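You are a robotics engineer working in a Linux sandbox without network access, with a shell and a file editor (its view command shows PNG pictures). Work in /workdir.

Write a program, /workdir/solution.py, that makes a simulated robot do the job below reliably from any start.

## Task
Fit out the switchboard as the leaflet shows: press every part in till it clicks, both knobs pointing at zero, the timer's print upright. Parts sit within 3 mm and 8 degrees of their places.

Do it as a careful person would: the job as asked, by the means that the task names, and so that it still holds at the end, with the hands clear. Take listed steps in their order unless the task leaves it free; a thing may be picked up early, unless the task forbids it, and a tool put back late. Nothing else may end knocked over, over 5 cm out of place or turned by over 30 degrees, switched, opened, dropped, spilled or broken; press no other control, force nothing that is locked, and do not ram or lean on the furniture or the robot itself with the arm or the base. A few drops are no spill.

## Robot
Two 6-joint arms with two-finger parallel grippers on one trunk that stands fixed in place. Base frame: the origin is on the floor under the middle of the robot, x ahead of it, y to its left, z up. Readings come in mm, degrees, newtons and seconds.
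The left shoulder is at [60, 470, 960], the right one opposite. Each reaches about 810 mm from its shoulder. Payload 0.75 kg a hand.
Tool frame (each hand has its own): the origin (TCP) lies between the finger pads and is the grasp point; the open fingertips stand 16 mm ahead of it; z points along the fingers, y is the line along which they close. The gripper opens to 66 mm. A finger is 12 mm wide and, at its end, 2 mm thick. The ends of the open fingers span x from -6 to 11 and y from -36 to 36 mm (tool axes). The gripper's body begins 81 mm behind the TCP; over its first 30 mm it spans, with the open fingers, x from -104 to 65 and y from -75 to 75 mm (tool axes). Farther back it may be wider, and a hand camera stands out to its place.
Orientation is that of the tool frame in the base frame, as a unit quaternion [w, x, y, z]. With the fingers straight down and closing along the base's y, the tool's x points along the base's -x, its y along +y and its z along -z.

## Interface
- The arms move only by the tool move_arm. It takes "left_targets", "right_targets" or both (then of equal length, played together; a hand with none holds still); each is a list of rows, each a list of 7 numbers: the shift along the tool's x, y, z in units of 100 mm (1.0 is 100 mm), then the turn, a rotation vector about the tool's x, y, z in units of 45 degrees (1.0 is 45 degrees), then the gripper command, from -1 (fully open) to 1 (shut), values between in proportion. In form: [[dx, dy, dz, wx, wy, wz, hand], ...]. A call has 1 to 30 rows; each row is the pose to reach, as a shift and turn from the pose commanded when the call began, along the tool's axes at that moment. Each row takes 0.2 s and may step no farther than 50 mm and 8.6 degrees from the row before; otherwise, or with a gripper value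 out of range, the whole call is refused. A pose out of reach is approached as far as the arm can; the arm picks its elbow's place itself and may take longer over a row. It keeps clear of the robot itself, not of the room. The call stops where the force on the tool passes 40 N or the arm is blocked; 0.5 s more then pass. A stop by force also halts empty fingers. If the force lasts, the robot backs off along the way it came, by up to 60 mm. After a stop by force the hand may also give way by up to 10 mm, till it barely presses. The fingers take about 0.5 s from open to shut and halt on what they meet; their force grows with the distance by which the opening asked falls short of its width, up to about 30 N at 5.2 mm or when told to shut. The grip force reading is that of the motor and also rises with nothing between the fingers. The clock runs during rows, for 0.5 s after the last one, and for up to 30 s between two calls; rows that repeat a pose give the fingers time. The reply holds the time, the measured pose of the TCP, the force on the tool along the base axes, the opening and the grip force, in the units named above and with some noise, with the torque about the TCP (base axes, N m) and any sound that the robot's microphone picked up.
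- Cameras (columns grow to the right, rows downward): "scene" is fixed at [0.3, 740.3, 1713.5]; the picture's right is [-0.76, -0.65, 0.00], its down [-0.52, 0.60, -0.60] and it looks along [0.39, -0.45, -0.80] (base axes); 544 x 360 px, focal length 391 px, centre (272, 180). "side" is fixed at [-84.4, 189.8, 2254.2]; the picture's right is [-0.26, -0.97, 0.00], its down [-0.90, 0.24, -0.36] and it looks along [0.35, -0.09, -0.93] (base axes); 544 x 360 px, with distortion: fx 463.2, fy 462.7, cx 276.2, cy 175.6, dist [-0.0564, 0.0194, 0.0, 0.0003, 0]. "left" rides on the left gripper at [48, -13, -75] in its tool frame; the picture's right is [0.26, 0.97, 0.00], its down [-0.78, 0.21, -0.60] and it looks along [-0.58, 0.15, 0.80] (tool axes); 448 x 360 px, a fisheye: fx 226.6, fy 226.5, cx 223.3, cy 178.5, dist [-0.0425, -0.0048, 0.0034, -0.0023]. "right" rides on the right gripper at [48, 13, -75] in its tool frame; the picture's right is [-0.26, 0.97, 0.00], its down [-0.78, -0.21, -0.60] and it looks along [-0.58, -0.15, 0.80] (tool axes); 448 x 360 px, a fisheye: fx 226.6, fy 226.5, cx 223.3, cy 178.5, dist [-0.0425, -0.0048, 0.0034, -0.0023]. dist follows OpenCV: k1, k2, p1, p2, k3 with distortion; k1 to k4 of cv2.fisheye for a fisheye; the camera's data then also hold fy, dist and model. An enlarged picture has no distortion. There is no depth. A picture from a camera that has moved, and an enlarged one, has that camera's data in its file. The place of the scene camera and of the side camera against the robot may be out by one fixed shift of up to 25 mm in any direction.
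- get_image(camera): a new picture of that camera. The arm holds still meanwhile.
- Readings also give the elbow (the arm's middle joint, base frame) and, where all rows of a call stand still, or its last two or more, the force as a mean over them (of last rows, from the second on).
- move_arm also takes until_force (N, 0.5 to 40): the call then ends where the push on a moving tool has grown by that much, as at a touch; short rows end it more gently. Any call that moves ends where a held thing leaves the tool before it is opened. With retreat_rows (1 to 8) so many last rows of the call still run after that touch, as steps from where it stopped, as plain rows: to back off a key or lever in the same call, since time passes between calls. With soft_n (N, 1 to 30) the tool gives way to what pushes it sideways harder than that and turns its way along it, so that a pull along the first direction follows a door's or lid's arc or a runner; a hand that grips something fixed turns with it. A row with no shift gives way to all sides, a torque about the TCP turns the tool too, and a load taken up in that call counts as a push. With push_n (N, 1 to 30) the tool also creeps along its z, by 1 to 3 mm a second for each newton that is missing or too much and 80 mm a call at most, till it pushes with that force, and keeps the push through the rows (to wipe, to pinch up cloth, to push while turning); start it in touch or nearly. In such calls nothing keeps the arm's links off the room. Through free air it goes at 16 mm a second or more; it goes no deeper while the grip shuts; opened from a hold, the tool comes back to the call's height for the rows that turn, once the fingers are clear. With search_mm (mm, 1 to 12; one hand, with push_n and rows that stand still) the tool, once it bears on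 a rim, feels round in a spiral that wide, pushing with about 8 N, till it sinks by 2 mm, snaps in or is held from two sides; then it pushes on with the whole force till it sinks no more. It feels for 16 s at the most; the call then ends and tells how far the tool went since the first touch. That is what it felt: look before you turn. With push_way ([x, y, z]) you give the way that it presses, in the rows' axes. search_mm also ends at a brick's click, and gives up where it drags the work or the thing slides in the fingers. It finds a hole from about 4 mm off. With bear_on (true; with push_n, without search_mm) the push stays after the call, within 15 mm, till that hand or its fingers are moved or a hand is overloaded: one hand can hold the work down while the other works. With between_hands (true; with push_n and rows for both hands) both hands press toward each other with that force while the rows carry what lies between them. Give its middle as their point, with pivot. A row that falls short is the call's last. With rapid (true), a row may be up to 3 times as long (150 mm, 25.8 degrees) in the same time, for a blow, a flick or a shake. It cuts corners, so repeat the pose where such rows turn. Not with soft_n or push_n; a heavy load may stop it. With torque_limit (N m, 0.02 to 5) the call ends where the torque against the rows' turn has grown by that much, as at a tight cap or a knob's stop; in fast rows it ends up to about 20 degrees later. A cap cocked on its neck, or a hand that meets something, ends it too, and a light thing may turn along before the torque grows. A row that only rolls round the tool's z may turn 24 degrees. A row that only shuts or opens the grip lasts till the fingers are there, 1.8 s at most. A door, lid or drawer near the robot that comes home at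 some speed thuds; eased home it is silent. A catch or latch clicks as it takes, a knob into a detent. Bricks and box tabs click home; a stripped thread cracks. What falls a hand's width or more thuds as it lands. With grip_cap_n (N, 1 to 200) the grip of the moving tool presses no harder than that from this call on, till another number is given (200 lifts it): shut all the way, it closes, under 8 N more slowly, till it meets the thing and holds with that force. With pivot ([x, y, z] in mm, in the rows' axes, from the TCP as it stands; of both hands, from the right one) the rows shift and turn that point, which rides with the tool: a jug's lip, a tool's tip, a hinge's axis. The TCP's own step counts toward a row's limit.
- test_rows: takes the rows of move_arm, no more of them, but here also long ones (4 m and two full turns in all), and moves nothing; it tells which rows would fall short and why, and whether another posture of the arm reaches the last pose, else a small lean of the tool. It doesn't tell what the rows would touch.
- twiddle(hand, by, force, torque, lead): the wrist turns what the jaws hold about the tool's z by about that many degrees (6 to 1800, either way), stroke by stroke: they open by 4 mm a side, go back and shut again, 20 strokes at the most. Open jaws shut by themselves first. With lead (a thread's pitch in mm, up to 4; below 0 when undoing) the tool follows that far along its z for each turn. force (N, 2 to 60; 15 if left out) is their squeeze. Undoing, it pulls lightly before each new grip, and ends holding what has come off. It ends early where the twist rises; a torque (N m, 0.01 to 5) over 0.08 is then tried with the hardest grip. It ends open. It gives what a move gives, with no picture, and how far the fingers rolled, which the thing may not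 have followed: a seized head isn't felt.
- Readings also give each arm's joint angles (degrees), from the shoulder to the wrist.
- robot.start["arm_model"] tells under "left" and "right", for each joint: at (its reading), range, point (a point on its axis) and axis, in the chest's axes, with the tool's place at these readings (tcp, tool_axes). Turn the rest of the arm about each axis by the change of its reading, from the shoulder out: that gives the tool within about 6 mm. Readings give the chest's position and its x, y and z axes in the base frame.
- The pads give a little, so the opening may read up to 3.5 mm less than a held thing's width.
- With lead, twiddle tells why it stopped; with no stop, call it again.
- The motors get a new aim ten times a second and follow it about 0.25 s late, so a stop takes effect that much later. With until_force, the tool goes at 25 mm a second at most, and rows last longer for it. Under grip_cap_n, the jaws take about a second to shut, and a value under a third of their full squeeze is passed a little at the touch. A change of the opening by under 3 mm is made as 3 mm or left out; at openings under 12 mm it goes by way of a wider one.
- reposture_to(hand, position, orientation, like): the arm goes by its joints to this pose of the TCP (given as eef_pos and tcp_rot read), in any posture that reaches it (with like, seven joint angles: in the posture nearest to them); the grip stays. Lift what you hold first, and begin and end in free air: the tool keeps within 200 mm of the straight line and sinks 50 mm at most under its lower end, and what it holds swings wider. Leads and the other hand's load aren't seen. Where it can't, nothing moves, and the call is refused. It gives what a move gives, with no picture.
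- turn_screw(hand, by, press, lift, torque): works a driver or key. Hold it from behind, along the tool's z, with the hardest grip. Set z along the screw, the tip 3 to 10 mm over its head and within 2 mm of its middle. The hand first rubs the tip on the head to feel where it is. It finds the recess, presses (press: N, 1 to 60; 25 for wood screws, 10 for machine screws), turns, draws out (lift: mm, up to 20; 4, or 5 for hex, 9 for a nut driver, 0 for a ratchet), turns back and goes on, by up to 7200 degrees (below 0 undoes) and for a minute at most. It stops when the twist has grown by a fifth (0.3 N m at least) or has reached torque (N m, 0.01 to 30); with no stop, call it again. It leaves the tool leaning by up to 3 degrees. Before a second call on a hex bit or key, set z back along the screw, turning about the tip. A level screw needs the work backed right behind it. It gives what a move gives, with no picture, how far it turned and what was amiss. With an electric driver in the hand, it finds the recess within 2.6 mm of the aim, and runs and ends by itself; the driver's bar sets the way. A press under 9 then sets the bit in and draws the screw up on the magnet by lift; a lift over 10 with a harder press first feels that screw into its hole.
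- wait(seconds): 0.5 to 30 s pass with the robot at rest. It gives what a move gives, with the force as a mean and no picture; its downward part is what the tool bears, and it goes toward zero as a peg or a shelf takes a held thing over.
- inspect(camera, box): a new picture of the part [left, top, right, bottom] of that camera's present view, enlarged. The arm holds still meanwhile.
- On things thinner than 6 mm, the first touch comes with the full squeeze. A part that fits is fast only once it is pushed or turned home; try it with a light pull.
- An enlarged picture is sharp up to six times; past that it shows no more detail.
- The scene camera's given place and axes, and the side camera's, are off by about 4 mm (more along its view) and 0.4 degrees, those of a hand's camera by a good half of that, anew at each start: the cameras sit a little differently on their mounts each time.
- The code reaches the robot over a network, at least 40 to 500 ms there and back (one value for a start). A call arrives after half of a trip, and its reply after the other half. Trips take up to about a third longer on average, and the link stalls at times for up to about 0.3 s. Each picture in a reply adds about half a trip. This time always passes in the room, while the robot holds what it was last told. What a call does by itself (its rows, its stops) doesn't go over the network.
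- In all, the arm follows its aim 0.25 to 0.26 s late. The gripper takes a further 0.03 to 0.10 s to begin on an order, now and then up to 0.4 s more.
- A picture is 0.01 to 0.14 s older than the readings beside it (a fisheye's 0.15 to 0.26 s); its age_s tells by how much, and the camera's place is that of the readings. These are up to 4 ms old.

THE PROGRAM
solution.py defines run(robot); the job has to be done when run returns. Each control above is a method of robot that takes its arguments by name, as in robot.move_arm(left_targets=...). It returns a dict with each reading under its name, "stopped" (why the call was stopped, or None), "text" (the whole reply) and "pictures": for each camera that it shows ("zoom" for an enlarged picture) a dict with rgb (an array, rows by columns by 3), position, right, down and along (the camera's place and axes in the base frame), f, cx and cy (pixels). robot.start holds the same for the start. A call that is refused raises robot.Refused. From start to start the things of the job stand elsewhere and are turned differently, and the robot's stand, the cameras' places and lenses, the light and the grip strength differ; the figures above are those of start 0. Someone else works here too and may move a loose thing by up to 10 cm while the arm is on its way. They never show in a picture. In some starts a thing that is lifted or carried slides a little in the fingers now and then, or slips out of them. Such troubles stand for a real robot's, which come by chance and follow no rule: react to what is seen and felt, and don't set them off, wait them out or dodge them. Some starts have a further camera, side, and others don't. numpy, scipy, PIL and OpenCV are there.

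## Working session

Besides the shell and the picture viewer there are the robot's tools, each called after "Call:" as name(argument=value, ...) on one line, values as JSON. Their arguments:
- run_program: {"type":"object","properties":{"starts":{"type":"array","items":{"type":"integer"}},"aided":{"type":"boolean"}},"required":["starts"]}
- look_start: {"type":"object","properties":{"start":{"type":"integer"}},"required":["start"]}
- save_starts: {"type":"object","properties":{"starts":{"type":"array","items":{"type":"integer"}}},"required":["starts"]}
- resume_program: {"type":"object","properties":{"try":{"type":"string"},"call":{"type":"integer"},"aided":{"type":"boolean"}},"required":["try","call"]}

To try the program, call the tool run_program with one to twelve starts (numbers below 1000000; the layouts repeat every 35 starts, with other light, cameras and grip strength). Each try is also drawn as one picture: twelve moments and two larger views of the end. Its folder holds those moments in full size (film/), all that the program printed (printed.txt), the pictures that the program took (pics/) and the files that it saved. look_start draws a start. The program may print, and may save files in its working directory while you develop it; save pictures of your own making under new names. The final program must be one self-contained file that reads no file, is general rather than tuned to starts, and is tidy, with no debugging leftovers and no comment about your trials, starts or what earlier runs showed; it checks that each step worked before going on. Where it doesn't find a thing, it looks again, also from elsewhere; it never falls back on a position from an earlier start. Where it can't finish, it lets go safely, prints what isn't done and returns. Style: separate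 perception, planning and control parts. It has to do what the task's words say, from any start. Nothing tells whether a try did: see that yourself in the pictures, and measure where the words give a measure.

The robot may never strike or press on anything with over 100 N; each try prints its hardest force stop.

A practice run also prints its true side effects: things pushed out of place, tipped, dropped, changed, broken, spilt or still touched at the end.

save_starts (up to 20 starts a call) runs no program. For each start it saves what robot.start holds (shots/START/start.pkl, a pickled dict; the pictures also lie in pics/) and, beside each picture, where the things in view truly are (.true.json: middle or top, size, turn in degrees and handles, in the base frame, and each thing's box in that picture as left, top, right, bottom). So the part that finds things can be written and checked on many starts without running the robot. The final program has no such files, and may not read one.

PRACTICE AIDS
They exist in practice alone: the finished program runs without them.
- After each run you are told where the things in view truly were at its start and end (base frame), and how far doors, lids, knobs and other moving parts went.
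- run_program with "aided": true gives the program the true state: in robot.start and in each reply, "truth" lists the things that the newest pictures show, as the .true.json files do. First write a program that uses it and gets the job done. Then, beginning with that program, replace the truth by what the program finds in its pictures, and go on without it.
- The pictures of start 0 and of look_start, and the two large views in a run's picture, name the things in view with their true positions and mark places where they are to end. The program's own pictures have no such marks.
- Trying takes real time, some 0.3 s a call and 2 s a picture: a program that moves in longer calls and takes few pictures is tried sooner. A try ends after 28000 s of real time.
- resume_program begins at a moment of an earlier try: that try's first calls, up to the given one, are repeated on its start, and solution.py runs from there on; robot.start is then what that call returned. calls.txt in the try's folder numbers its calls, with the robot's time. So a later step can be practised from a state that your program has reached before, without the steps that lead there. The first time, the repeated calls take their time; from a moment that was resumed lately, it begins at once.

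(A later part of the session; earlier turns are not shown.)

```bash
cd /workdir && ls && wc -l src/*.py && cat src/a_geom.py src/b_shape.py src/c_view.py
```

```text
__pycache__
bad0.pkl
bad1.pkl
boards.pkl
dev.py
exp1.py
exp2.py
exp3.py
exp4.py
exp5.py
exp_lib.py
g1.pkl
kin.py
leaflets.pkl
mk.sh
o0.txt
o1.txt
out.txt
par.sh
pics
probe_lib.py
rec.py
runs
shots
solution.py
src
start0
t1.py
t10.py
t11.py
t12.py
t13.py
t14.py
t2.py
t20.py
t21.py
t22.py
t23.py
t24.py
t25.py
t26.py
t3.py
t4.out
t4.py
t5.py
t6.py
t7.py
t8.py
t9.py
tools.py
v
   67 src/a_geom.py
  124 src/b_shape.py
  131 src/c_view.py
  171 src/d_models.py
  233 src/e_find.py
  156 src/f_kin.py
  250 src/g_plan.py
  134 src/h_arm.py
 1266 total
import functools
import itertools

import cv2
import numpy as np
from scipy.spatial import ConvexHull
from scipy.spatial.transform import Rotation


# ======================================================================================
# Geometry.  Lengths are mm, angles degrees, poses 4x4 matrices.
# ======================================================================================

def unit(v):
    return v / np.maximum(np.linalg.norm(v, axis=-1, keepdims=True), 1e-9)


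def pose(at=(0, 0, 0), axes=np.eye(3)):
    T = np.eye(4)
    T[:3, :3], T[:3, 3] = axes, at
    return T


def shift(x, y, z):
    return pose((x, y, z))


def turn(axis, degrees):
    """The turn about an axis, for one angle or many."""
    i, j = {"x": (1, 2), "y": (2, 0), "z": (0, 1)}[axis]
    c, s = np.cos(np.radians(degrees)), np.sin(np.radians(degrees))
    T = np.zeros(np.shape(degrees) + (4, 4)) + np.eye(4)
    T[..., i, i], T[..., i, j], T[..., j, i], T[..., j, j] = c, -s, s, c
    return T


def inverse(T):
    return pose(-T[:3, :3].T @ T[:3, 3], T[:3, :3].T)


def apply(T, points):
    return np.asarray(points, float) @ T[:3, :3].T + T[:3, 3]


def step_pose(step):
    """The pose for a shift and a rotation vector, given as six numbers."""
    return pose(step[:3], cv2.Rodrigues(np.radians(np.asarray(step[3:], float)))[0])


def pose_step(T):
    return np.r_[T[:3, 3], Rotation.from_matrix(T[:3, :3]).as_rotvec(degrees=True)]


def gap(A, B):
    """Distance and angle between two poses."""
    step = pose_step(inverse(A) @ B)
    return np.linalg.norm(step[:3]), np.linalg.norm(step[3:])


def heading(v):
    return np.degrees(np.arctan2(v[1], v[0]))


def wrap(degrees, period=360.0):
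    return (degrees + period / 2) % period - period / 2


class Shape:
    """A rigid thing made of rounded boxes, upright cylinders and dark marks on top faces.

    boxes: (middle, size, rounding); cylinders: (x, y, radius, bottom, top, rounding);
    patches: (middle, size, sign) and discs: (middle, radius, sign) are flat, and darker (sign 1)
    or lighter (sign -1) than what is round them.
    """

    def __init__(self, boxes=(), cylinders=(), patches=(), discs=(), spacing=2.0):
        self.boxes = [(np.array(c, float), np.array(s, float) / 2, r) for c, s, r in boxes]
        self.cylinders = list(cylinders)
        self.spacing = spacing
        ridges = [e for box in self.boxes for e in self._box_ridges(*box)]
        ridges += [e for cylinder in self.cylinders for e in self._rims(*cylinder)]
        self.ridges = [np.concatenate(column) for column in zip(*ridges)]
        marks = [e for patch in patches for e in self._patch_edges(*patch)]
        marks += [self._disc_edge(*disc) for disc in discs]
        self.marks = [np.concatenate(column) for column in zip(*marks)]
        self.solids = [middle + half * list(itertools.product((-1, 1), repeat=3)) for middle, half, _ in self.boxes]
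        self.solids += [np.concatenate([(x, y, z) + (radius - less) * self._round(radius) for z, less in
                                        ((bottom, 0), (top - 0.6 * r, 0), (top, 0.6 * r))])
                        for x, y, radius, bottom, top, r in self.cylinders]
        self.corners = np.concatenate(self.solids)

    def _along(self, half):
        n = int(np.clip(np.sqrt(half * 8) / self.spacing * 2, 2, 60))
        return ((np.arange(n) + 0.5) / n * 2 - 1)[:, None] * half

    def _round(self, radius):
        n = int(np.clip(np.sqrt(radius) * 16 / self.spacing, 8, 60))
        angle = (np.arange(n) + 0.5) / n * 2 * np.pi
        return np.c_[np.cos(angle), np.sin(angle), 0 * angle]

    def _box_ridges(self, middle, half, r):
        axes = np.eye(3)
        for k, si, sj in itertools.product(range(3), (-1, 1), (-1, 1)):
            i, j = (k + 1) % 3, (k + 2) % 3
            core = middle + si * (half[i] - r) * axes[i] + sj * (half[j] - r) * axes[j]
            core = core + self._along(half[k] - r) * axes[k]
            ones = np.ones((len(core), 1))
            yield core, ones * si * axes[i], ones * sj * axes[j], ones * r

    def _rims(self, x, y, radius, bottom, top, r):
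        out = self._round(radius)
        ones = np.ones((len(out), 1))
        for z, way, rounding in ((top, 1, r), (bottom, -1, 0.0)):
            core = np.array([x, y, z - way * rounding]) + out * (radius - rounding)
            yield core, out, ones * [0, 0, way], ones * rounding

    def _patch_edges(self, middle, size, sign):
        axes = np.eye(3)
        for i, way in itertools.product(range(2), (-1, 1)):
            at = middle + way * size[i] / 2 * axes[i] + self._along(size[1 - i] / 2) * axes[1 - i]
            yield at, np.ones((len(at), 1)) * way * sign * axes[i]

    def _disc_edge(self, middle, radius, sign):
        out = self._round(radius)
        return middle + out * radius, out * sign

    def outline(self, eye):
        """Edge points as seen from eye: (points, tangents, outward directions, kind, seen).

        Kind 0 is a silhouette, 1 a crease between two faces, 2 a mark that is lighter outward.
        """
        parts = []
        if self.ridges:
            core, a, b, r = self.ridges
            ray = eye - core
            da, db = (ray * a).sum(1, keepdims=True), (ray * b).sum(1, keepdims=True)
            crease = (da > 0) & (db > 0)
            out = unit(np.where(crease, a + b, a * np.abs(db) + b * np.abs(da)))
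            grazing = np.minimum(da, db) < 0.08 * np.linalg.norm(ray, axis=1, keepdims=True)
            sharp = ~crease | ((r < 1.1) & ~grazing)
            seen = ((da > 0) | (db > 0)) & sharp
            parts.append((core + r * out, np.cross(a, b), out, crease[:, 0] * 1, seen[:, 0]))
        for x, y, radius, bottom, top, r in self.cylinders:
            z = self._along((top - r - bottom) / 2) + (top - r + bottom) / 2
            flat = (eye - [x, y, 0]) * [1, 1, 0]
            cos = min(radius / max(np.linalg.norm(flat), 1e-6), 1.0)
            for way in (-1, 1):
                out = unit(flat) * cos + way * np.sqrt(1 - cos ** 2) * np.cross([0, 0, 1], unit(flat))
                ones = np.ones((len(z), 1))
                parts.append((np.array([x, y, 0]) + radius * out + z * [0, 0, 1], ones * [0, 0, 1],
                              ones * out, np.zeros(len(z), int),
                              np.full(len(z), cos < 1 and top - r - bottom > 4)))
        if self.marks:
            at, out = self.marks
            parts.append((at, np.cross([0, 0, 1], out), out, np.full(len(at), 2),
                          unit(eye - at)[:, 2] > 0.25))
        return [np.concatenate(column) for column in zip(*parts)]

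    def hides(self, eye, points, grow=0.0):
        """Which of the points this shape covers, seen from eye."""
        ray = points - eye
        ray = np.where(np.abs(ray) < 1e-9, 1e-9, ray)
        covered = np.zeros(len(points), bool)
        for middle, half, r in self.boxes:
            half = half + grow - 0.3 * r
            a, b = (middle - half - eye) / ray, (middle + half - eye) / ray
            near, far = np.minimum(a, b).max(1), np.maximum(a, b).min(1)
            covered |= (near < far) & (near < 1) & (far > 0)
        for x, y, radius, bottom, top, r in self.cylinders:
            flat, off = ray[:, :2], eye[:2] - [x, y]
            aa, bb = (flat ** 2).sum(1), flat @ off
            root = bb ** 2 - aa * (off @ off - (radius + grow - 0.3 * r) ** 2)
            width = np.sqrt(np.maximum(root, 0))
            a, b = (bottom - grow - eye[2]) / ray[:, 2], (top + grow - 0.3 * r - eye[2]) / ray[:, 2]
            near = np.maximum((-bb - width) / aa, np.minimum(a, b))
            far = np.minimum((-bb + width) / aa, np.maximum(a, b))
            covered |= (root > 0) & (near < far) & (near < 1) & (far > 0)
        return covered

    def distance(self, points):
        """Distance of each point from the shape, below zero inside it."""
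        best = np.full(len(points), np.inf)
        offsets = [np.abs(points - middle) - half for middle, half, _ in self.boxes]
        offsets += [np.c_[np.hypot(points[:, 0] - x, points[:, 1] - y) - radius,
                          np.abs(points[:, 2] - (top + bottom) / 2) - (top - bottom) / 2]
                    for x, y, radius, bottom, top, _ in self.cylinders]
        for d in offsets:
            best = np.minimum(best, np.linalg.norm(np.maximum(d, 0), axis=1) + np.minimum(d.max(1), 0))
        return best


class View:
    """One picture with its lens and its camera's pose."""

    def __init__(self, picture):
        self.rgb = np.asarray(picture["rgb"])
        self.model, self.dist = picture.get("model"), picture.get("dist")
        self.focal = np.array([picture["f"], picture.get("fy", picture["f"])], float)
        self.centre = np.array([picture["cx"], picture["cy"]], float) - 0.5
        axes = np.array([picture["right"], picture["down"], picture["along"]], float).T
        self.pose = pose(picture["position"], Rotation.from_matrix(axes).as_matrix())
        self.tone = cv2.GaussianBlur(self.rgb.astype(np.float32) / 255, (0, 0), 0.7)

    def pixels(self, points):
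        """Pixels of points that are given in the camera's axes."""
        if self.model == "fisheye":
            r = np.maximum(np.hypot(points[:, 0], points[:, 1]), 1e-9)
            angle = np.minimum(np.arctan2(r, points[:, 2]), 1.4)
            bent = angle * (1 + sum(k * angle ** (2 * i + 2) for i, k in enumerate(self.dist)))
            flat = points[:, :2] * (bent / r)[:, None]
        else:
            flat = points[:, :2] / np.maximum(points[:, 2:], 1e-3)
            if self.dist is not None:
                k1, k2, p1, p2, k3 = self.dist
                x, y = flat.T
                r2 = np.minimum(x * x + y * y, 2.0)
                flat = flat * (1 + r2 * (k1 + r2 * (k2 + r2 * k3)))[:, None] + np.c_[
                    2 * p1 * x * y + p2 * (r2 + 2 * x * x), p1 * (r2 + 2 * y * y) + 2 * p2 * x * y]
        return flat * self.focal + self.centre

    def shows(self, points, border=3):
        """Which points (camera's axes) fall inside the picture."""
        uv = self.pixels(points)
        size = np.array(self.rgb.shape[1::-1])
        inside = ((uv > border) & (uv < size - 1 - border)).all(1) & (points[:, 2] > 10)
        if self.model == "fisheye":
            inside &= np.linalg.norm(uv - self.centre, axis=1) < 0.495 * size[0] - border
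        return inside

    def sample(self, image, uv):
        uv = uv.astype(np.float32)
        return cv2.remap(image, uv[..., 0], uv[..., 1], cv2.INTER_LINEAR, borderMode=cv2.BORDER_REPLICATE)


class EdgeMatch:
    """The edges of a picture that lie near a shape's outline, for one guess of its pose."""

    def __init__(self, view, shape, seen_at, reach, covered=None):
        eye = inverse(seen_at)[:3, 3]
        points, tangents, outward, kind, seen = shape.outline(eye)
        self.index = np.flatnonzero(seen & view.shows(apply(seen_at, points)))
        self.index = self.index[~shape.hides(eye, points[self.index], grow=-0.15)]
        if covered is not None and len(self.index):
            self.index = self.index[~covered(apply(seen_at, points[self.index]))]
        points, tangents, outward, kind = (a[self.index] for a in (points, tangents, outward, kind))
        self.points, self.kind, self.view, self.seen_at = points, kind, view, seen_at
        self.count = len(points)
        if not self.count:
            return
        self.uv = self._pixels(points)
        along = unit(self._pixels(points + 0.1 * tangents) - self.uv)
        self.normal = along[:, ::-1] * [1, -1]
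        outward = self._pixels(points + 0.1 * outward) - self.uv
        self.normal *= np.where((outward * self.normal).sum(1) < 0, -1, 1)[:, None]
        self._find_edges(along, int(np.ceil(reach)) + 1)
        self.slope = np.stack([((self._pixels(apply(step_pose(0.01 * e), points)) - self.uv)
                                * self.normal).sum(1) / 0.01 for e in np.eye(6)], 1)

    def _pixels(self, points):
        return self.view.pixels(apply(self.seen_at, points))

    def _find_edges(self, along, reach):
        steps = np.arange(-reach - 0.5, reach + 1)
        line = self.uv[:, None] + steps[None, :, None] * self.normal[:, None]
        profile = sum(self.view.sample(self.view.tone, line + s * along[:, None]) for s in (-1.5, 0, 1.5)) / 3
        change = np.diff(profile, axis=1) / np.sqrt(4 * profile.mean((1, 2), keepdims=True) + 0.1)
        grey = change.mean(2)
        hue = np.linalg.norm(change - grey[..., None], axis=2)
        response = np.where(self.kind[:, None] == 2, np.maximum(grey, 0), np.hypot(grey, 1.5 * hue))
        before, middle, after = response[:, :-2], response[:, 1:-1], response[:, 2:]
        peak = (middle > before) & (middle >= after)
        strength = np.where(peak, middle ** 2 / (middle ** 2 + 0.015 ** 2), 0)
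        offset = np.arange(1 - reach, reach) + np.clip(
            0.5 * (before - after) / np.minimum(before - 2 * middle + after, -1e-9), -0.5, 0.5)
        best = np.argsort(-np.where(peak, middle, 0), axis=1)[:, :4]
        self.offset = np.take_along_axis(offset, best, 1)
        self.strength = np.take_along_axis(strength, best, 1)

    def pull(self, step, sigma):
        """Each point's offset to its edge and its weight, once the shape has moved by step."""
        miss = self.offset - (self.slope @ step)[:, None]
        weight = self.strength * np.exp(-0.5 * (miss / sigma) ** 2)
        total = weight.sum(1)
        offset = (weight * self.offset).sum(1) / np.maximum(total, 1e-12)
        return offset, total / (total + 0.15) * np.where(self.kind == 1, 0.4, 1.0)

    def support(self, sigma=1.0):
        """The share of the outline that lies on an edge."""
        if not self.count:
            return 0.0
        near = (self.strength * np.exp(-0.5 * (self.offset / sigma) ** 2)).max(1)
        return np.average(near, weights=np.where(self.kind == 1, 0.3, 1.0))


def fit_shape(sights, shape, guess, slack, reaches=(10, 5, 3, 2)):
    """Lay a shape's outline on the edges in some pictures.

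    sights: (view, camera's pose, covered) each; slack: how far the guess may be off, along and about
    the shape's own axes.  Gives the pose, the share of outline found and the pose's spread.
    """
    T, prior = guess, np.diag(1 / np.asarray(slack, float) ** 2)
    normal = prior
    for reach in reaches:
        matches = [EdgeMatch(view, shape, inverse(camera) @ T, reach, covered)
                   for view, camera, covered in sights]
        matches = [m for m in matches if m.count]
        moved, step = pose_step(inverse(guess) @ T), np.zeros(6)
        for sigma in np.geomspace(reach / 2, max(reach / 5, 0.7), 6):
            normal, rhs = prior.copy(), -prior @ moved
            for m in matches:
                offset, weight = m.pull(step, sigma)
                weighted = m.slope.T * weight / (2 * sigma) ** 2
                normal += weighted @ m.slope
                rhs += weighted @ offset
            step = np.linalg.solve(normal, rhs)
        T = T @ step_pose(step)
    matches = [EdgeMatch(view, shape, inverse(camera) @ T, 3, covered) for view, camera, covered in sights]
    count = sum(m.count for m in matches)
    support = sum(m.support() * m.count for m in matches) / count if count > 12 else 0.0
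    return T, support, np.linalg.inv(normal)
```

```bash
cd /workdir && cat src/d_models.py src/e_find.py
```

```text
# ======================================================================================
# The things of the job.  The board's frame lies in the middle of its face, x away from
# the robot.  A part's frame lies where it bears on its seat, with the board's axes.
# ======================================================================================

TABLE_HEIGHT = 740.0
TABLE = ((-195, 430), (-455, 455))      # the table top round the board, which is bolted to it
BOARD_SIZE = (220, 340, 40)
SOCKET_HEIGHT = 13.7
# y, length, width, distance of the slots from the middle, slot's size
SOCKETS = ((135, 66, 30, 18, (3.9, 17.2)), (75, 66, 30, 18, (3.9, 17.2)), (15, 52, 26, 13, (3.9, 13.2)),
           (-40, 38, 28, 9, (3.5, 18)), (-90, 38, 28, 9, (3.5, 18)))
SOCKET_ROW, POST_ROW = 55, -50
LAMPS, SHAFTS, RING = (135, 87, 39), (-12, -68), (-45, -125)


def board_shape():
    length, width, height = BOARD_SIZE
    boxes = [((0, 0, -height / 2 - 0.3), (length, width, height), 3)]
    patches = [((0, 0, 0), (length - 12, width - 12), -1)]
    cylinders, dots = [(*RING, 20.9, 0, SOCKET_HEIGHT, 0.5)], []
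    for y, length, width, apart, slot in SOCKETS:
        boxes.append(((SOCKET_ROW, y, SOCKET_HEIGHT / 2), (length, width, SOCKET_HEIGHT), 0.3))
        patches += [((SOCKET_ROW + side * apart, y, SOCKET_HEIGHT), slot, 1) for side in (-1, 1)]
    for y in LAMPS:
        cylinders += [(POST_ROW, y, 13, 0, 2.8, 1.2), (POST_ROW, y, 8, 2.8, 14, 3)]
    for y in SHAFTS:
        cylinders += [(POST_ROW, y, 6.9, 0, 2.7, 1.2), (POST_ROW, y, 2.9, 2.7, 14, 1.5)]
        dots += [((POST_ROW + 19.05 * np.cos(a), y + 19.05 * np.sin(a), 0), 1.0, 1)
                 for a in np.radians(np.arange(45, 360, 45))]
    return Shape(boxes, cylinders, patches, dots, spacing=2.5)


BOARD = board_shape()
BOARD_BLOCK = Shape([((0, 0, -BOARD_SIZE[2] / 2), BOARD_SIZE, 0.1)])


LEAFLET_SIZE, LEAFLET_LEAN = (420, 297), 27.0
# The leaflet's frame lies in the middle of its bottom edge, z up its face
LEAFLET = Shape([((0, 0, LEAFLET_SIZE[1] / 2), (2, *LEAFLET_SIZE), 0.1)])


def leaflet_solids(leaflet, wider=0.0):
    """The leaflet and the prop behind it, in strips."""
    width, height = LEAFLET_SIZE
    top = apply(leaflet, [0, 0, height])
    strips = [apply(leaflet, [(0, side * (width / 2 + wider), z) for side in (-1, 1) for z in (low, low + 11)])
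              for low in range(0, height, 11)]
    return strips + [np.r_[strips[-1], strips[-1] + 2 * (top - leaflet[:3, 3]) * [1, 1, 0]]]


UPRIGHT, UPSIDE_DOWN = np.eye(4), turn("x", 180)
ON_FLANK = [turn("x", -90), turn("x", 90)]
ON_END = [turn("z", 90) @ turn("y", 90), turn("z", 90) @ turn("y", -90)]


class Kind:
    """A sort of part.

    tint: its colour against the table's (see Tints); body: which of its solids have that colour;
    plug: how far it travels from the mouth of its seat till it is home; period: the turn about its
    axis after which it looks the same, 0 for any; holds: where the fingers may take it, each as a
    pose with y along their closing, and the width there; stances: how it may be put down.
    """

    def __init__(self, name, shape, tint, body, plug, period, holds, stances, mark=None):
        self.name, self.shape, self.tint, self.body = name, shape, tint, body
        self.plug, self.period = plug, period
        self.holds, self.stances, self.mark = holds, stances, mark
        self.round = not shape.boxes
        self.bottom, self.top = shape.corners[:, 2].min(), shape.corners[:, 2].max()
        self.middle = np.array([0, 0, (self.bottom + self.top) / 2])
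        self.radius = np.linalg.norm(shape.corners - self.middle, axis=1).max()
        self.girth = np.median(np.ptp(np.concatenate([shape.solids[i] for i in body]), axis=0))


def across(height, direction, width):
    return shift(0, 0, height) @ turn("z", direction - 90), width


def endwise(x, bottom, top):
    return shift(x, 0, (bottom + top) / 2) @ turn("x", 90), top - bottom


def all_round(height, width, top):
    return [across(height, direction, width) for direction in range(0, 180, 15)] + [endwise(0, 0, top)]


def bladed(name, tint, coloured, base, body, blade, apart, holds, stances):
    """A part with a base, a body on it and two blades under it; base and body end in their rounding."""
    boxes = [((0, 0, base[2] / 2), base[:3], base[3]), ((0, 0, base[2] + body[2] / 2), body[:3], body[3])]
    boxes += [((side * apart, 0, -blade[2] / 2), blade, 0.1) for side in (-1, 1)]
    top = base[2] + body[2]
    holds = holds + [endwise(0, 0, top)] + [endwise(side * apart, -blade[2], top) for side in (-1, 1)]
    return Kind(name, Shape(boxes, spacing=1.5), tint, coloured, blade[2], 180, holds, stances)


def lens(colour, tint):
    shape = Shape(cylinders=[(0, 0, 11.5, 0, 19.2, 6.6)], spacing=1.5)
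    return Kind(colour + " lens", shape, tint, (0,), 12, 0, all_round(10.5, 23, 19.2), [UPRIGHT])


PORCELAIN_FUSE = bladed("porcelain fuse", (0.21, 0.1, 0.72), (0, 1), (58, 24, 12, 3), (46, 18, 16, 3), (2.5, 16, 12), 18,
                        [across(9.5, 0, 58), across(10, 90, 24), across(22, 90, 18)], [UPRIGHT] + ON_FLANK)
SMALL_FUSE = bladed("small fuse", (0.63, -0.11, -0.5), (0, 1), (44, 20, 12, 3), (32, 14, 16, 3), (2.5, 12, 12), 13,
                    [across(9.5, 0, 44), across(10, 90, 20), across(22, 90, 14)], [UPRIGHT] + ON_FLANK)
RELAY = bladed("relay", (0.66, -0.69, 0.08), (1,), (30, 23, 4.3, 0.6), (29, 22, 31.7, 2), (2, 17, 8), 9,
               [across(height, *way) for height in (15, 25) for way in ((0, 29), (90, 22))],
               [UPRIGHT] + ON_FLANK + ON_END)
TIMER = Kind("timer", Shape([((0, 0, 22.5), (45, 44.5, 45), 2.7)], [(0, 0, 11.6, -10.5, 0, 0.1)], spacing=1.5),
             (0.15, 0.15, 0.35), (0,), 10.5, 360, [across(22, 0, 45), across(22, 90, 45), endwise(0, -10.5, 45)], [UPRIGHT] + ON_FLANK + ON_END)
RED_LENS = lens("red", (1.3, -0.06, -0.3))
YELLOW_LENS = lens("yellow", (0.4, -1.3, 0.05))
GREEN_LENS = lens("green", (-0.73, -0.54, -0.3))
KNOB = Kind("knob", Shape(cylinders=[(0, 0, 13.4, 0, 12, 1.2), (0, 0, 12.55, 1, 19.5, 0.2)],
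                          patches=[((6.05, 0, 19.9), (10, 2.4), -1)], spacing=1.5), (0.17, 0.11, -0.75), (0, 1), 11, 360,
            all_round(11, 27.5, 19.5), [UPRIGHT],
            (range(0, 360, 3), [(x, 0, 19.9) for x in range(3, 11)], [(-x, 0, 19.9) for x in range(3, 11)]))

# What the leaflet asks for, in its order: each seat's kind of part and its pose on the board
SEATS = [(kind, shift(SOCKET_ROW, socket[0], SOCKET_HEIGHT))
         for kind, socket in zip((PORCELAIN_FUSE, PORCELAIN_FUSE, SMALL_FUSE, RELAY, RELAY), SOCKETS)]
SEATS += [(TIMER, shift(*RING, SOCKET_HEIGHT))]
SEATS += [(kind, shift(POST_ROW, y, 3)) for kind, y in zip((RED_LENS, YELLOW_LENS, GREEN_LENS), LAMPS)]
SEATS += [(KNOB, shift(POST_ROW, y, 3)) for y in SHAFTS]
KINDS = list(dict.fromkeys(kind for kind, _ in SEATS))


def resting(kind, x, y, attitude, floor=TABLE_HEIGHT):
    """The pose of a part that rests in some attitude with its middle over (x, y)."""
    T = attitude @ pose(-kind.middle)
    return shift(x, y, floor - apply(T, kind.shape.corners)[:, 2].min()) @ T




class Part:
    def __init__(self, kind, at):
        self.kind, self.at = kind, at
        self.seat = None

    @property
    def middle(self):
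        return apply(self.at, self.kind.middle)

    def solids(self):
        return [apply(self.at, solid) for solid in self.kind.shape.solids]


class Bench:
    """What is known of the things on the table."""

    def __init__(self, calibration):
        self.calibration, self.leaflet, self.parts = calibration, None, []

    @property
    def board(self):
        return self.calibration.board()

    def fixtures(self):
        """The board, the wall behind the table, and the leaflet or all the room that it might take."""
        board = self.board
        wall = list(itertools.product((TABLE[0][1] - 10, 900), (-900, 900), (0, 900)))
        if self.leaflet is None:
            leaflet = leaflet_solids(board @ shift(130, 0, -BOARD_SIZE[2]) @ turn("y", LEAFLET_LEAN), 140)
        else:
            leaflet = leaflet_solids(self.leaflet)
        return [apply(board, solid) for solid in BOARD.solids + [wall]] + leaflet

    def solids(self, without=None):
        return self.fixtures() + [solid for part in self.parts if part is not without for solid in part.solids()]
def plan_view(view, camera, frame, half, scale, covered=None):
    """The picture laid on the xy plane of a frame (rows along x, columns along y), and where it is valid."""
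    x, y = np.meshgrid(*(np.arange(-h, h + 1e-6, scale) for h in half), indexing="ij")
    points = apply(inverse(camera) @ frame, np.c_[x.ravel(), y.ravel(), 0 * x.ravel()])
    valid = view.shows(points)
    if covered is not None:
        valid[valid] = ~covered(points[valid])
    return view.sample(view.tone, view.pixels(points).reshape(*x.shape, 2)), valid.reshape(x.shape)


def board_pattern(scale):
    """How light the board and the table round it look from above."""
    x, y = np.meshgrid(*(np.arange(-h, h + 1e-6, scale) for h in (130, 190)), indexing="ij")
    pattern = np.full(x.shape, 0.4, np.float32)
    pattern[(abs(x) < BOARD_SIZE[0] / 2 + 3) & (abs(y) < BOARD_SIZE[1] / 2 + 3)] = 0.2
    pattern[(abs(x) < BOARD_SIZE[0] / 2 - 6) & (abs(y) < BOARD_SIZE[1] / 2 - 6)] = 0.8
    for middle, length, width, _, _ in SOCKETS[3:]:
        pattern[(abs(x - SOCKET_ROW) < length / 2) & (abs(y - middle) < width / 2)] = -0.4
    pattern[np.hypot(x - RING[0], y - RING[1]) < 21] = -0.4
    return cv2.GaussianBlur(pattern, (0, 0), 1.0)


def search_board(view, camera, covered, lean):
    """The board's pose, with no guess of it; the camera may lean by some degrees more than it is said to."""
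    scale, half = 5.0, (350, 450)
    pattern, found = board_pattern(scale), []
    leans = (-lean, 0, lean) if lean else (0,)
    for about_x, about_y, yaw in itertools.product(leans, leans, range(-30, 31, 6)):
        eye = pose(camera[:3, 3])
        frame = (eye @ turn("x", about_x) @ turn("y", about_y) @ inverse(eye)
                 @ shift(480, 0, TABLE_HEIGHT + BOARD_SIZE[2]) @ turn("z", yaw))
        colour, valid = plan_view(view, camera, frame, half, scale, covered)
        valid = valid.astype(np.float32)
        light = colour.mean(2) * valid

        def total(image, weight):
            return cv2.matchTemplate(image, weight, cv2.TM_CCORR)

        ones = np.ones_like(pattern)
        count = np.maximum(total(valid, ones), 1)
        a, b = total(light, ones), total(valid, pattern)
        spread = (total(light ** 2, ones) - a * a / count) * (total(valid, pattern ** 2) - b * b / count)
        score = (total(light, pattern) - a * b / count) / np.sqrt(np.maximum(spread, 1.0))
        score *= np.minimum(count / pattern.size / 0.7, 1)
        _, best, _, (column, row) = cv2.minMaxLoc(score)
        at = (np.array([row, column]) + (np.array(pattern.shape) - 1) / 2) * scale - half
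        found.append((best, frame @ shift(*at, 0)))
    found.sort(key=lambda f: -f[0])
    slack = (20, 20, 20, lean + 0.5, lean + 0.5, 6)
    fits = [fit_shape([(view, camera, covered)], BOARD, guess, slack, (10, 7, 5, 3, 2)) for _, guess in found[:5]]
    return max(fits, key=lambda fit: fit[1])




class Tints:
    """A picture laid on a plane, in colours that are relative to the bare table's.

    tint has three channels, all logarithms: red over green, blue over green, and lightness.
    valid marks the points that have nothing but the table, or what lies on it, behind them.
    """

    def __init__(self, sight, bench, frame, half, scale):
        view, camera, covered = sight
        self.frame, self.half, self.scale, self.eye = frame, np.array(half), scale, camera[:3, 3]
        colour, self.valid = plan_view(view, camera, frame, half, scale, covered)
        ground = self.behind(np.argwhere(self.valid), TABLE_HEIGHT + 8)
        x, y, _ = apply(inverse(bench.board), ground).T
        on_table = (x > TABLE[0][0] - 8) & (x < TABLE[0][1]) & (y > TABLE[1][0] - 8) & (y < TABLE[1][1] + 8)
        for shape, T in [(BOARD_BLOCK, bench.board)] + [(LEAFLET, bench.leaflet)] * (bench.leaflet is not None):
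            on_table &= ~shape.hides(apply(inverse(T), self.eye), apply(inverse(T), ground), grow=5)
        self.valid[self.valid] = on_table
        log = np.log(colour + 0.12 * colour.mean(2, keepdims=True) + 0.01)
        tint = np.dstack([log[..., 0] - log[..., 1], log[..., 2] - log[..., 1], log.mean(2)])
        greenish = self.valid & (tint[..., 0] + tint[..., 1] < -0.28)
        bare = np.median(tint[greenish], axis=0) if greenish.any() else np.zeros(3)
        weight = (greenish & (np.linalg.norm((tint - bare)[..., :2], axis=2) < 0.12)).astype(np.float32)

        def spread(image):
            return cv2.blur(cv2.blur(image, (int(70 / scale),) * 2), (int(70 / scale),) * 2)

        self.tint = tint - (spread(tint * weight[..., None]) + 0.01 * bare) / (spread(weight)[..., None] + 0.01)

    def behind(self, cells, height):
        """The points at some height that show in these cells (row, column)."""
        ray = apply(self.frame, np.c_[cells * self.scale - self.half, np.zeros(len(cells))]) - self.eye
        return self.eye + ray * ((height - self.eye[2]) / np.minimum(ray[:, 2:], -1e-3))

    def cells(self, points):
        eye, points = apply(inverse(self.frame), self.eye), apply(inverse(self.frame), points)
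        return ((eye + (points - eye) * eye[2] / (eye[2] - points[:, 2:]))[:, :2] + self.half) / self.scale

    def unlike(self, tint):
        """How far each point is from a colour, in light or in shade."""
        hue, strength = np.array(tint[:2]), np.linalg.norm(tint[:2])
        fade = np.clip(self.tint[..., :2] @ hue / max(strength ** 2, 1e-6), 0.75, 1.25)
        off = np.linalg.norm(self.tint[..., :2] - fade[..., None] * hue, axis=2) / (0.055 + 0.1 * strength)
        darker = tint[2] - self.tint[..., 2]
        return np.hypot(off, np.maximum(darker / 0.4, -darker / 0.2))

    def shows(self, kind):
        """From 0 to 1: whether each point has the colour of that kind of part and not the table's."""
        own = self.unlike(kind.tint)
        return np.clip(3.5 - own, 0, 1) * np.clip(0.5 + self.unlike((0, 0, 0)) - own, 0, 1) * self.valid


def whole_table(sight, bench):
    return Tints(sight, bench, bench.board @ shift(110, 0, 10 - BOARD_SIZE[2]), (320, 470), 2.5)


def find_leaflet(sights, bench):
    """The leaflet's pose and the share of its outline that is seen."""
    frame, half = bench.board @ shift(200, 0, -BOARD_SIZE[2]), (130, 450)
    pictures = [Tints(sight, bench, frame, half, 2.5) for sight in sights]
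    white = sum(np.clip(p.tint[..., 2] - 0.3, -0.3, 0.3) * p.valid for p in pictures).astype(np.float32)
    x, y = np.meshgrid(np.arange(-50, 51, 2.5), np.arange(-250, 251, 2.5), indexing="ij")
    guesses = []
    for yaw in range(-9, 10, 3):
        behind = x + y * np.tan(np.radians(yaw))
        pattern = np.where((behind > 0) & (abs(y) < LEAFLET_SIZE[0] / 2), 1, -1) * (abs(behind) < 25)
        _, score, _, (column, row) = cv2.minMaxLoc(cv2.matchTemplate(white, pattern.astype(np.float32), cv2.TM_CCORR))
        foot = np.array([row, column]) * 2.5 + (50, 250) - half
        guesses.append((score, frame @ shift(*foot, 0) @ turn("z", yaw) @ turn("y", LEAFLET_LEAN)))
    fits = [fit_shape(sights, LEAFLET, guess, (6, 15, 3, 0.7, 0.5, 2), (10, 7, 4, 3))
            for _, guess in sorted(guesses, key=lambda guess: -guess[0])[:3]]
    return max(fits, key=lambda fit: fit[1])[:2]


def spot_parts(tints, kinds):
    """(strength, kind, point) for each blot of a kind's colour and about its size, the best first."""
    spots = []
    for kind in kinds:
        size = int(round(kind.girth / tints.scale))
        shows = tints.shows(kind).astype(np.float32)
        wide = (3 * size,) * 2
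        around = cv2.blur(shows, wide) / (cv2.blur(tints.valid.astype(np.float32), wide) + 0.01)
        strength = cv2.GaussianBlur(shows, (0, 0), size / 4) - 1.5 * around
        peaks = (strength > 0.25) & (strength == cv2.dilate(strength, np.ones((size + 1, size + 1))))
        spots += [(value, kind, point) for value, point
                  in zip(strength[peaks], tints.behind(np.argwhere(peaks), TABLE_HEIGHT + kind.girth / 2))]
    return sorted(spots, key=lambda spot: -spot[0])


class Closeup:
    """The evidence for one kind of part in a picture, round a point."""

    def __init__(self, sight, bench, kind, point):
        self.sight, self.kind, self.point = sight, kind, point
        toward = unit(sight[1][:3, 3] - point)
        right = unit(np.cross(sight[1][:3, 1], toward))
        frame = pose(point, np.array([right, np.cross(toward, right), toward]).T)
        self.reach = int(kind.radius * 1.25) + 2
        self.tints = tints = Tints(sight, bench, frame, (self.reach + 25,) * 2, 1.0)
        self.own = tints.shows(kind)
        self.bare = np.clip(3 - tints.unlike((0, 0, -0.1)), 0, 1) * tints.valid * (1 - self.own)
        self.other = tints.valid - self.own - self.bare
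        self.for_body = (self.own - self.bare - 0.3 * self.other).astype(np.float32)
        self.for_trim = (self.other - 0.5 * self.bare - 0.5 * self.own).astype(np.float32)

    def silhouette(self, T, size, corner=0):
        """Masks of the part's coloured body and of its other pieces."""
        image = np.zeros((size, size), np.uint8)
        solids = [(i, apply(T, solid)) for i, solid in enumerate(self.kind.shape.solids)]
        for i, solid in sorted(solids, key=lambda s: -np.linalg.norm(s[1].mean(0) - self.tints.eye)):
            cells = np.round((self.tints.cells(solid) - corner) * 16).astype(np.int32)
            cv2.fillConvexPoly(image, cv2.convexHull(cells[:, ::-1].copy()), 1 if i in self.kind.body else 2, shift=4)
        return (image == 1).astype(np.float32), (image == 2).astype(np.float32)

    def guesses(self, attitudes):
        """Resting poses in these attitudes, each slid to where its silhouette fits best, the best first."""
        found = []
        for attitude in attitudes:
            T = resting(self.kind, 0, 0, attitude)
            height = apply(T, self.kind.middle)[2]
            start = self.tints.behind(self.tints.half[None], height)[0]
            body, trim = self.silhouette(shift(*start[:2], 0) @ T, 2 * self.reach + 1, 25)
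            score = (cv2.matchTemplate(self.for_body, body, cv2.TM_CCORR)
                     + cv2.matchTemplate(self.for_trim, trim, cv2.TM_CCORR))
            _, best, _, (column, row) = cv2.minMaxLoc(score)
            middle = self.tints.behind(np.array([[row, column]]) + self.reach, height)[0]
            found.append((best, shift(*middle[:2], 0) @ T))
        return [T for _, T in sorted(found, key=lambda f: -f[0])]

    def overlap(self, T):
        """How well the silhouette and the colours in the picture agree, from 0 to 1."""
        body, trim = self.silhouette(T, len(self.own))
        inside = body + trim
        agreed = (body * (self.own + 0.6 * self.other) + trim * (self.other + 0.3 * (self.bare + self.own))).sum()
        spilt = ((cv2.dilate(inside, np.ones((21, 21))) - inside) * (self.own + self.other)).sum()
        return agreed / (max((inside * self.tints.valid).sum(), 0.6 * inside.sum()) + spilt)

    def fit(self, guess):
        """The part's pose near a guess, and how well it fits, from 0 to 1."""
        level, pixel = abs(guess[2, :3]), self.sight[0].focal[0] / np.linalg.norm(self.point - self.tints.eye)
        slack = np.r_[4 - 2 * level, 0.7 + 6 * level]
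        T, support, _ = fit_shape([self.sight], self.kind.shape, guess, slack, (3 * pixel, 1.5 * pixel, 4, 3))
        if self.kind.mark is not None:
            T = read_mark(self.sight, self.kind, T)[0]
            T, support, _ = fit_shape([self.sight], self.kind.shape, T, slack, (5, 3))
        return T, np.sqrt(support * self.overlap(T))

    def locate(self):
        """The same with no guess: the part may rest in any way."""
        fits = [(T, quality * likely) for attitudes, likely in attitudes_of(self.kind)
                for T, quality in map(self.fit, self.guesses(attitudes)[:1 + len(attitudes) // 10])]
        return max(fits, key=lambda fit: fit[1])


@functools.lru_cache(None)
def attitudes_of(kind):
    """The ways in which a part of that kind can rest, by stance, each with a weight for how likely it is."""
    period = 10 if kind.round else 90 if kind is TIMER else 180
    stances = [(UPRIGHT, period, 1.0 if kind.round else 0.95), (UPSIDE_DOWN, period, 0.9),
               (ON_FLANK[0], 360, 0.9 if kind.round else 1.0)] + [(ON_END[0], 360, 0.95)] * (kind is RELAY)
    return [([turn("z", yaw) @ stance for yaw in range(0, span, 10)], likely) for stance, span, likely in stances]


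def read_mark(sight, kind, T):
    """The part's pose, turned so that it agrees with the mark on its top face, and whether that was seen."""
    view, camera, covered = sight
    turns, light, dark = kind.mark
    if unit(apply(inverse(T), camera[:3, 3]) - light[0])[2] < 0.2:
        return T, False
    contrasts = []
    for angle in turns:
        points = [apply(inverse(camera) @ T @ turn("z", angle), spots) for spots in (light, dark)]
        if not all((view.shows(p) & ~covered(p)).all() for p in points):
            return T, False
        tones = [view.sample(view.tone, view.pixels(p)[None]).mean() for p in points]
        contrasts.append(np.log((tones[0] + 0.01) / (tones[1] + 0.01)))
    if max(contrasts) < 0.3:
        return T, False
    return T @ turn("z", turns[np.argmax(contrasts)]), True
```

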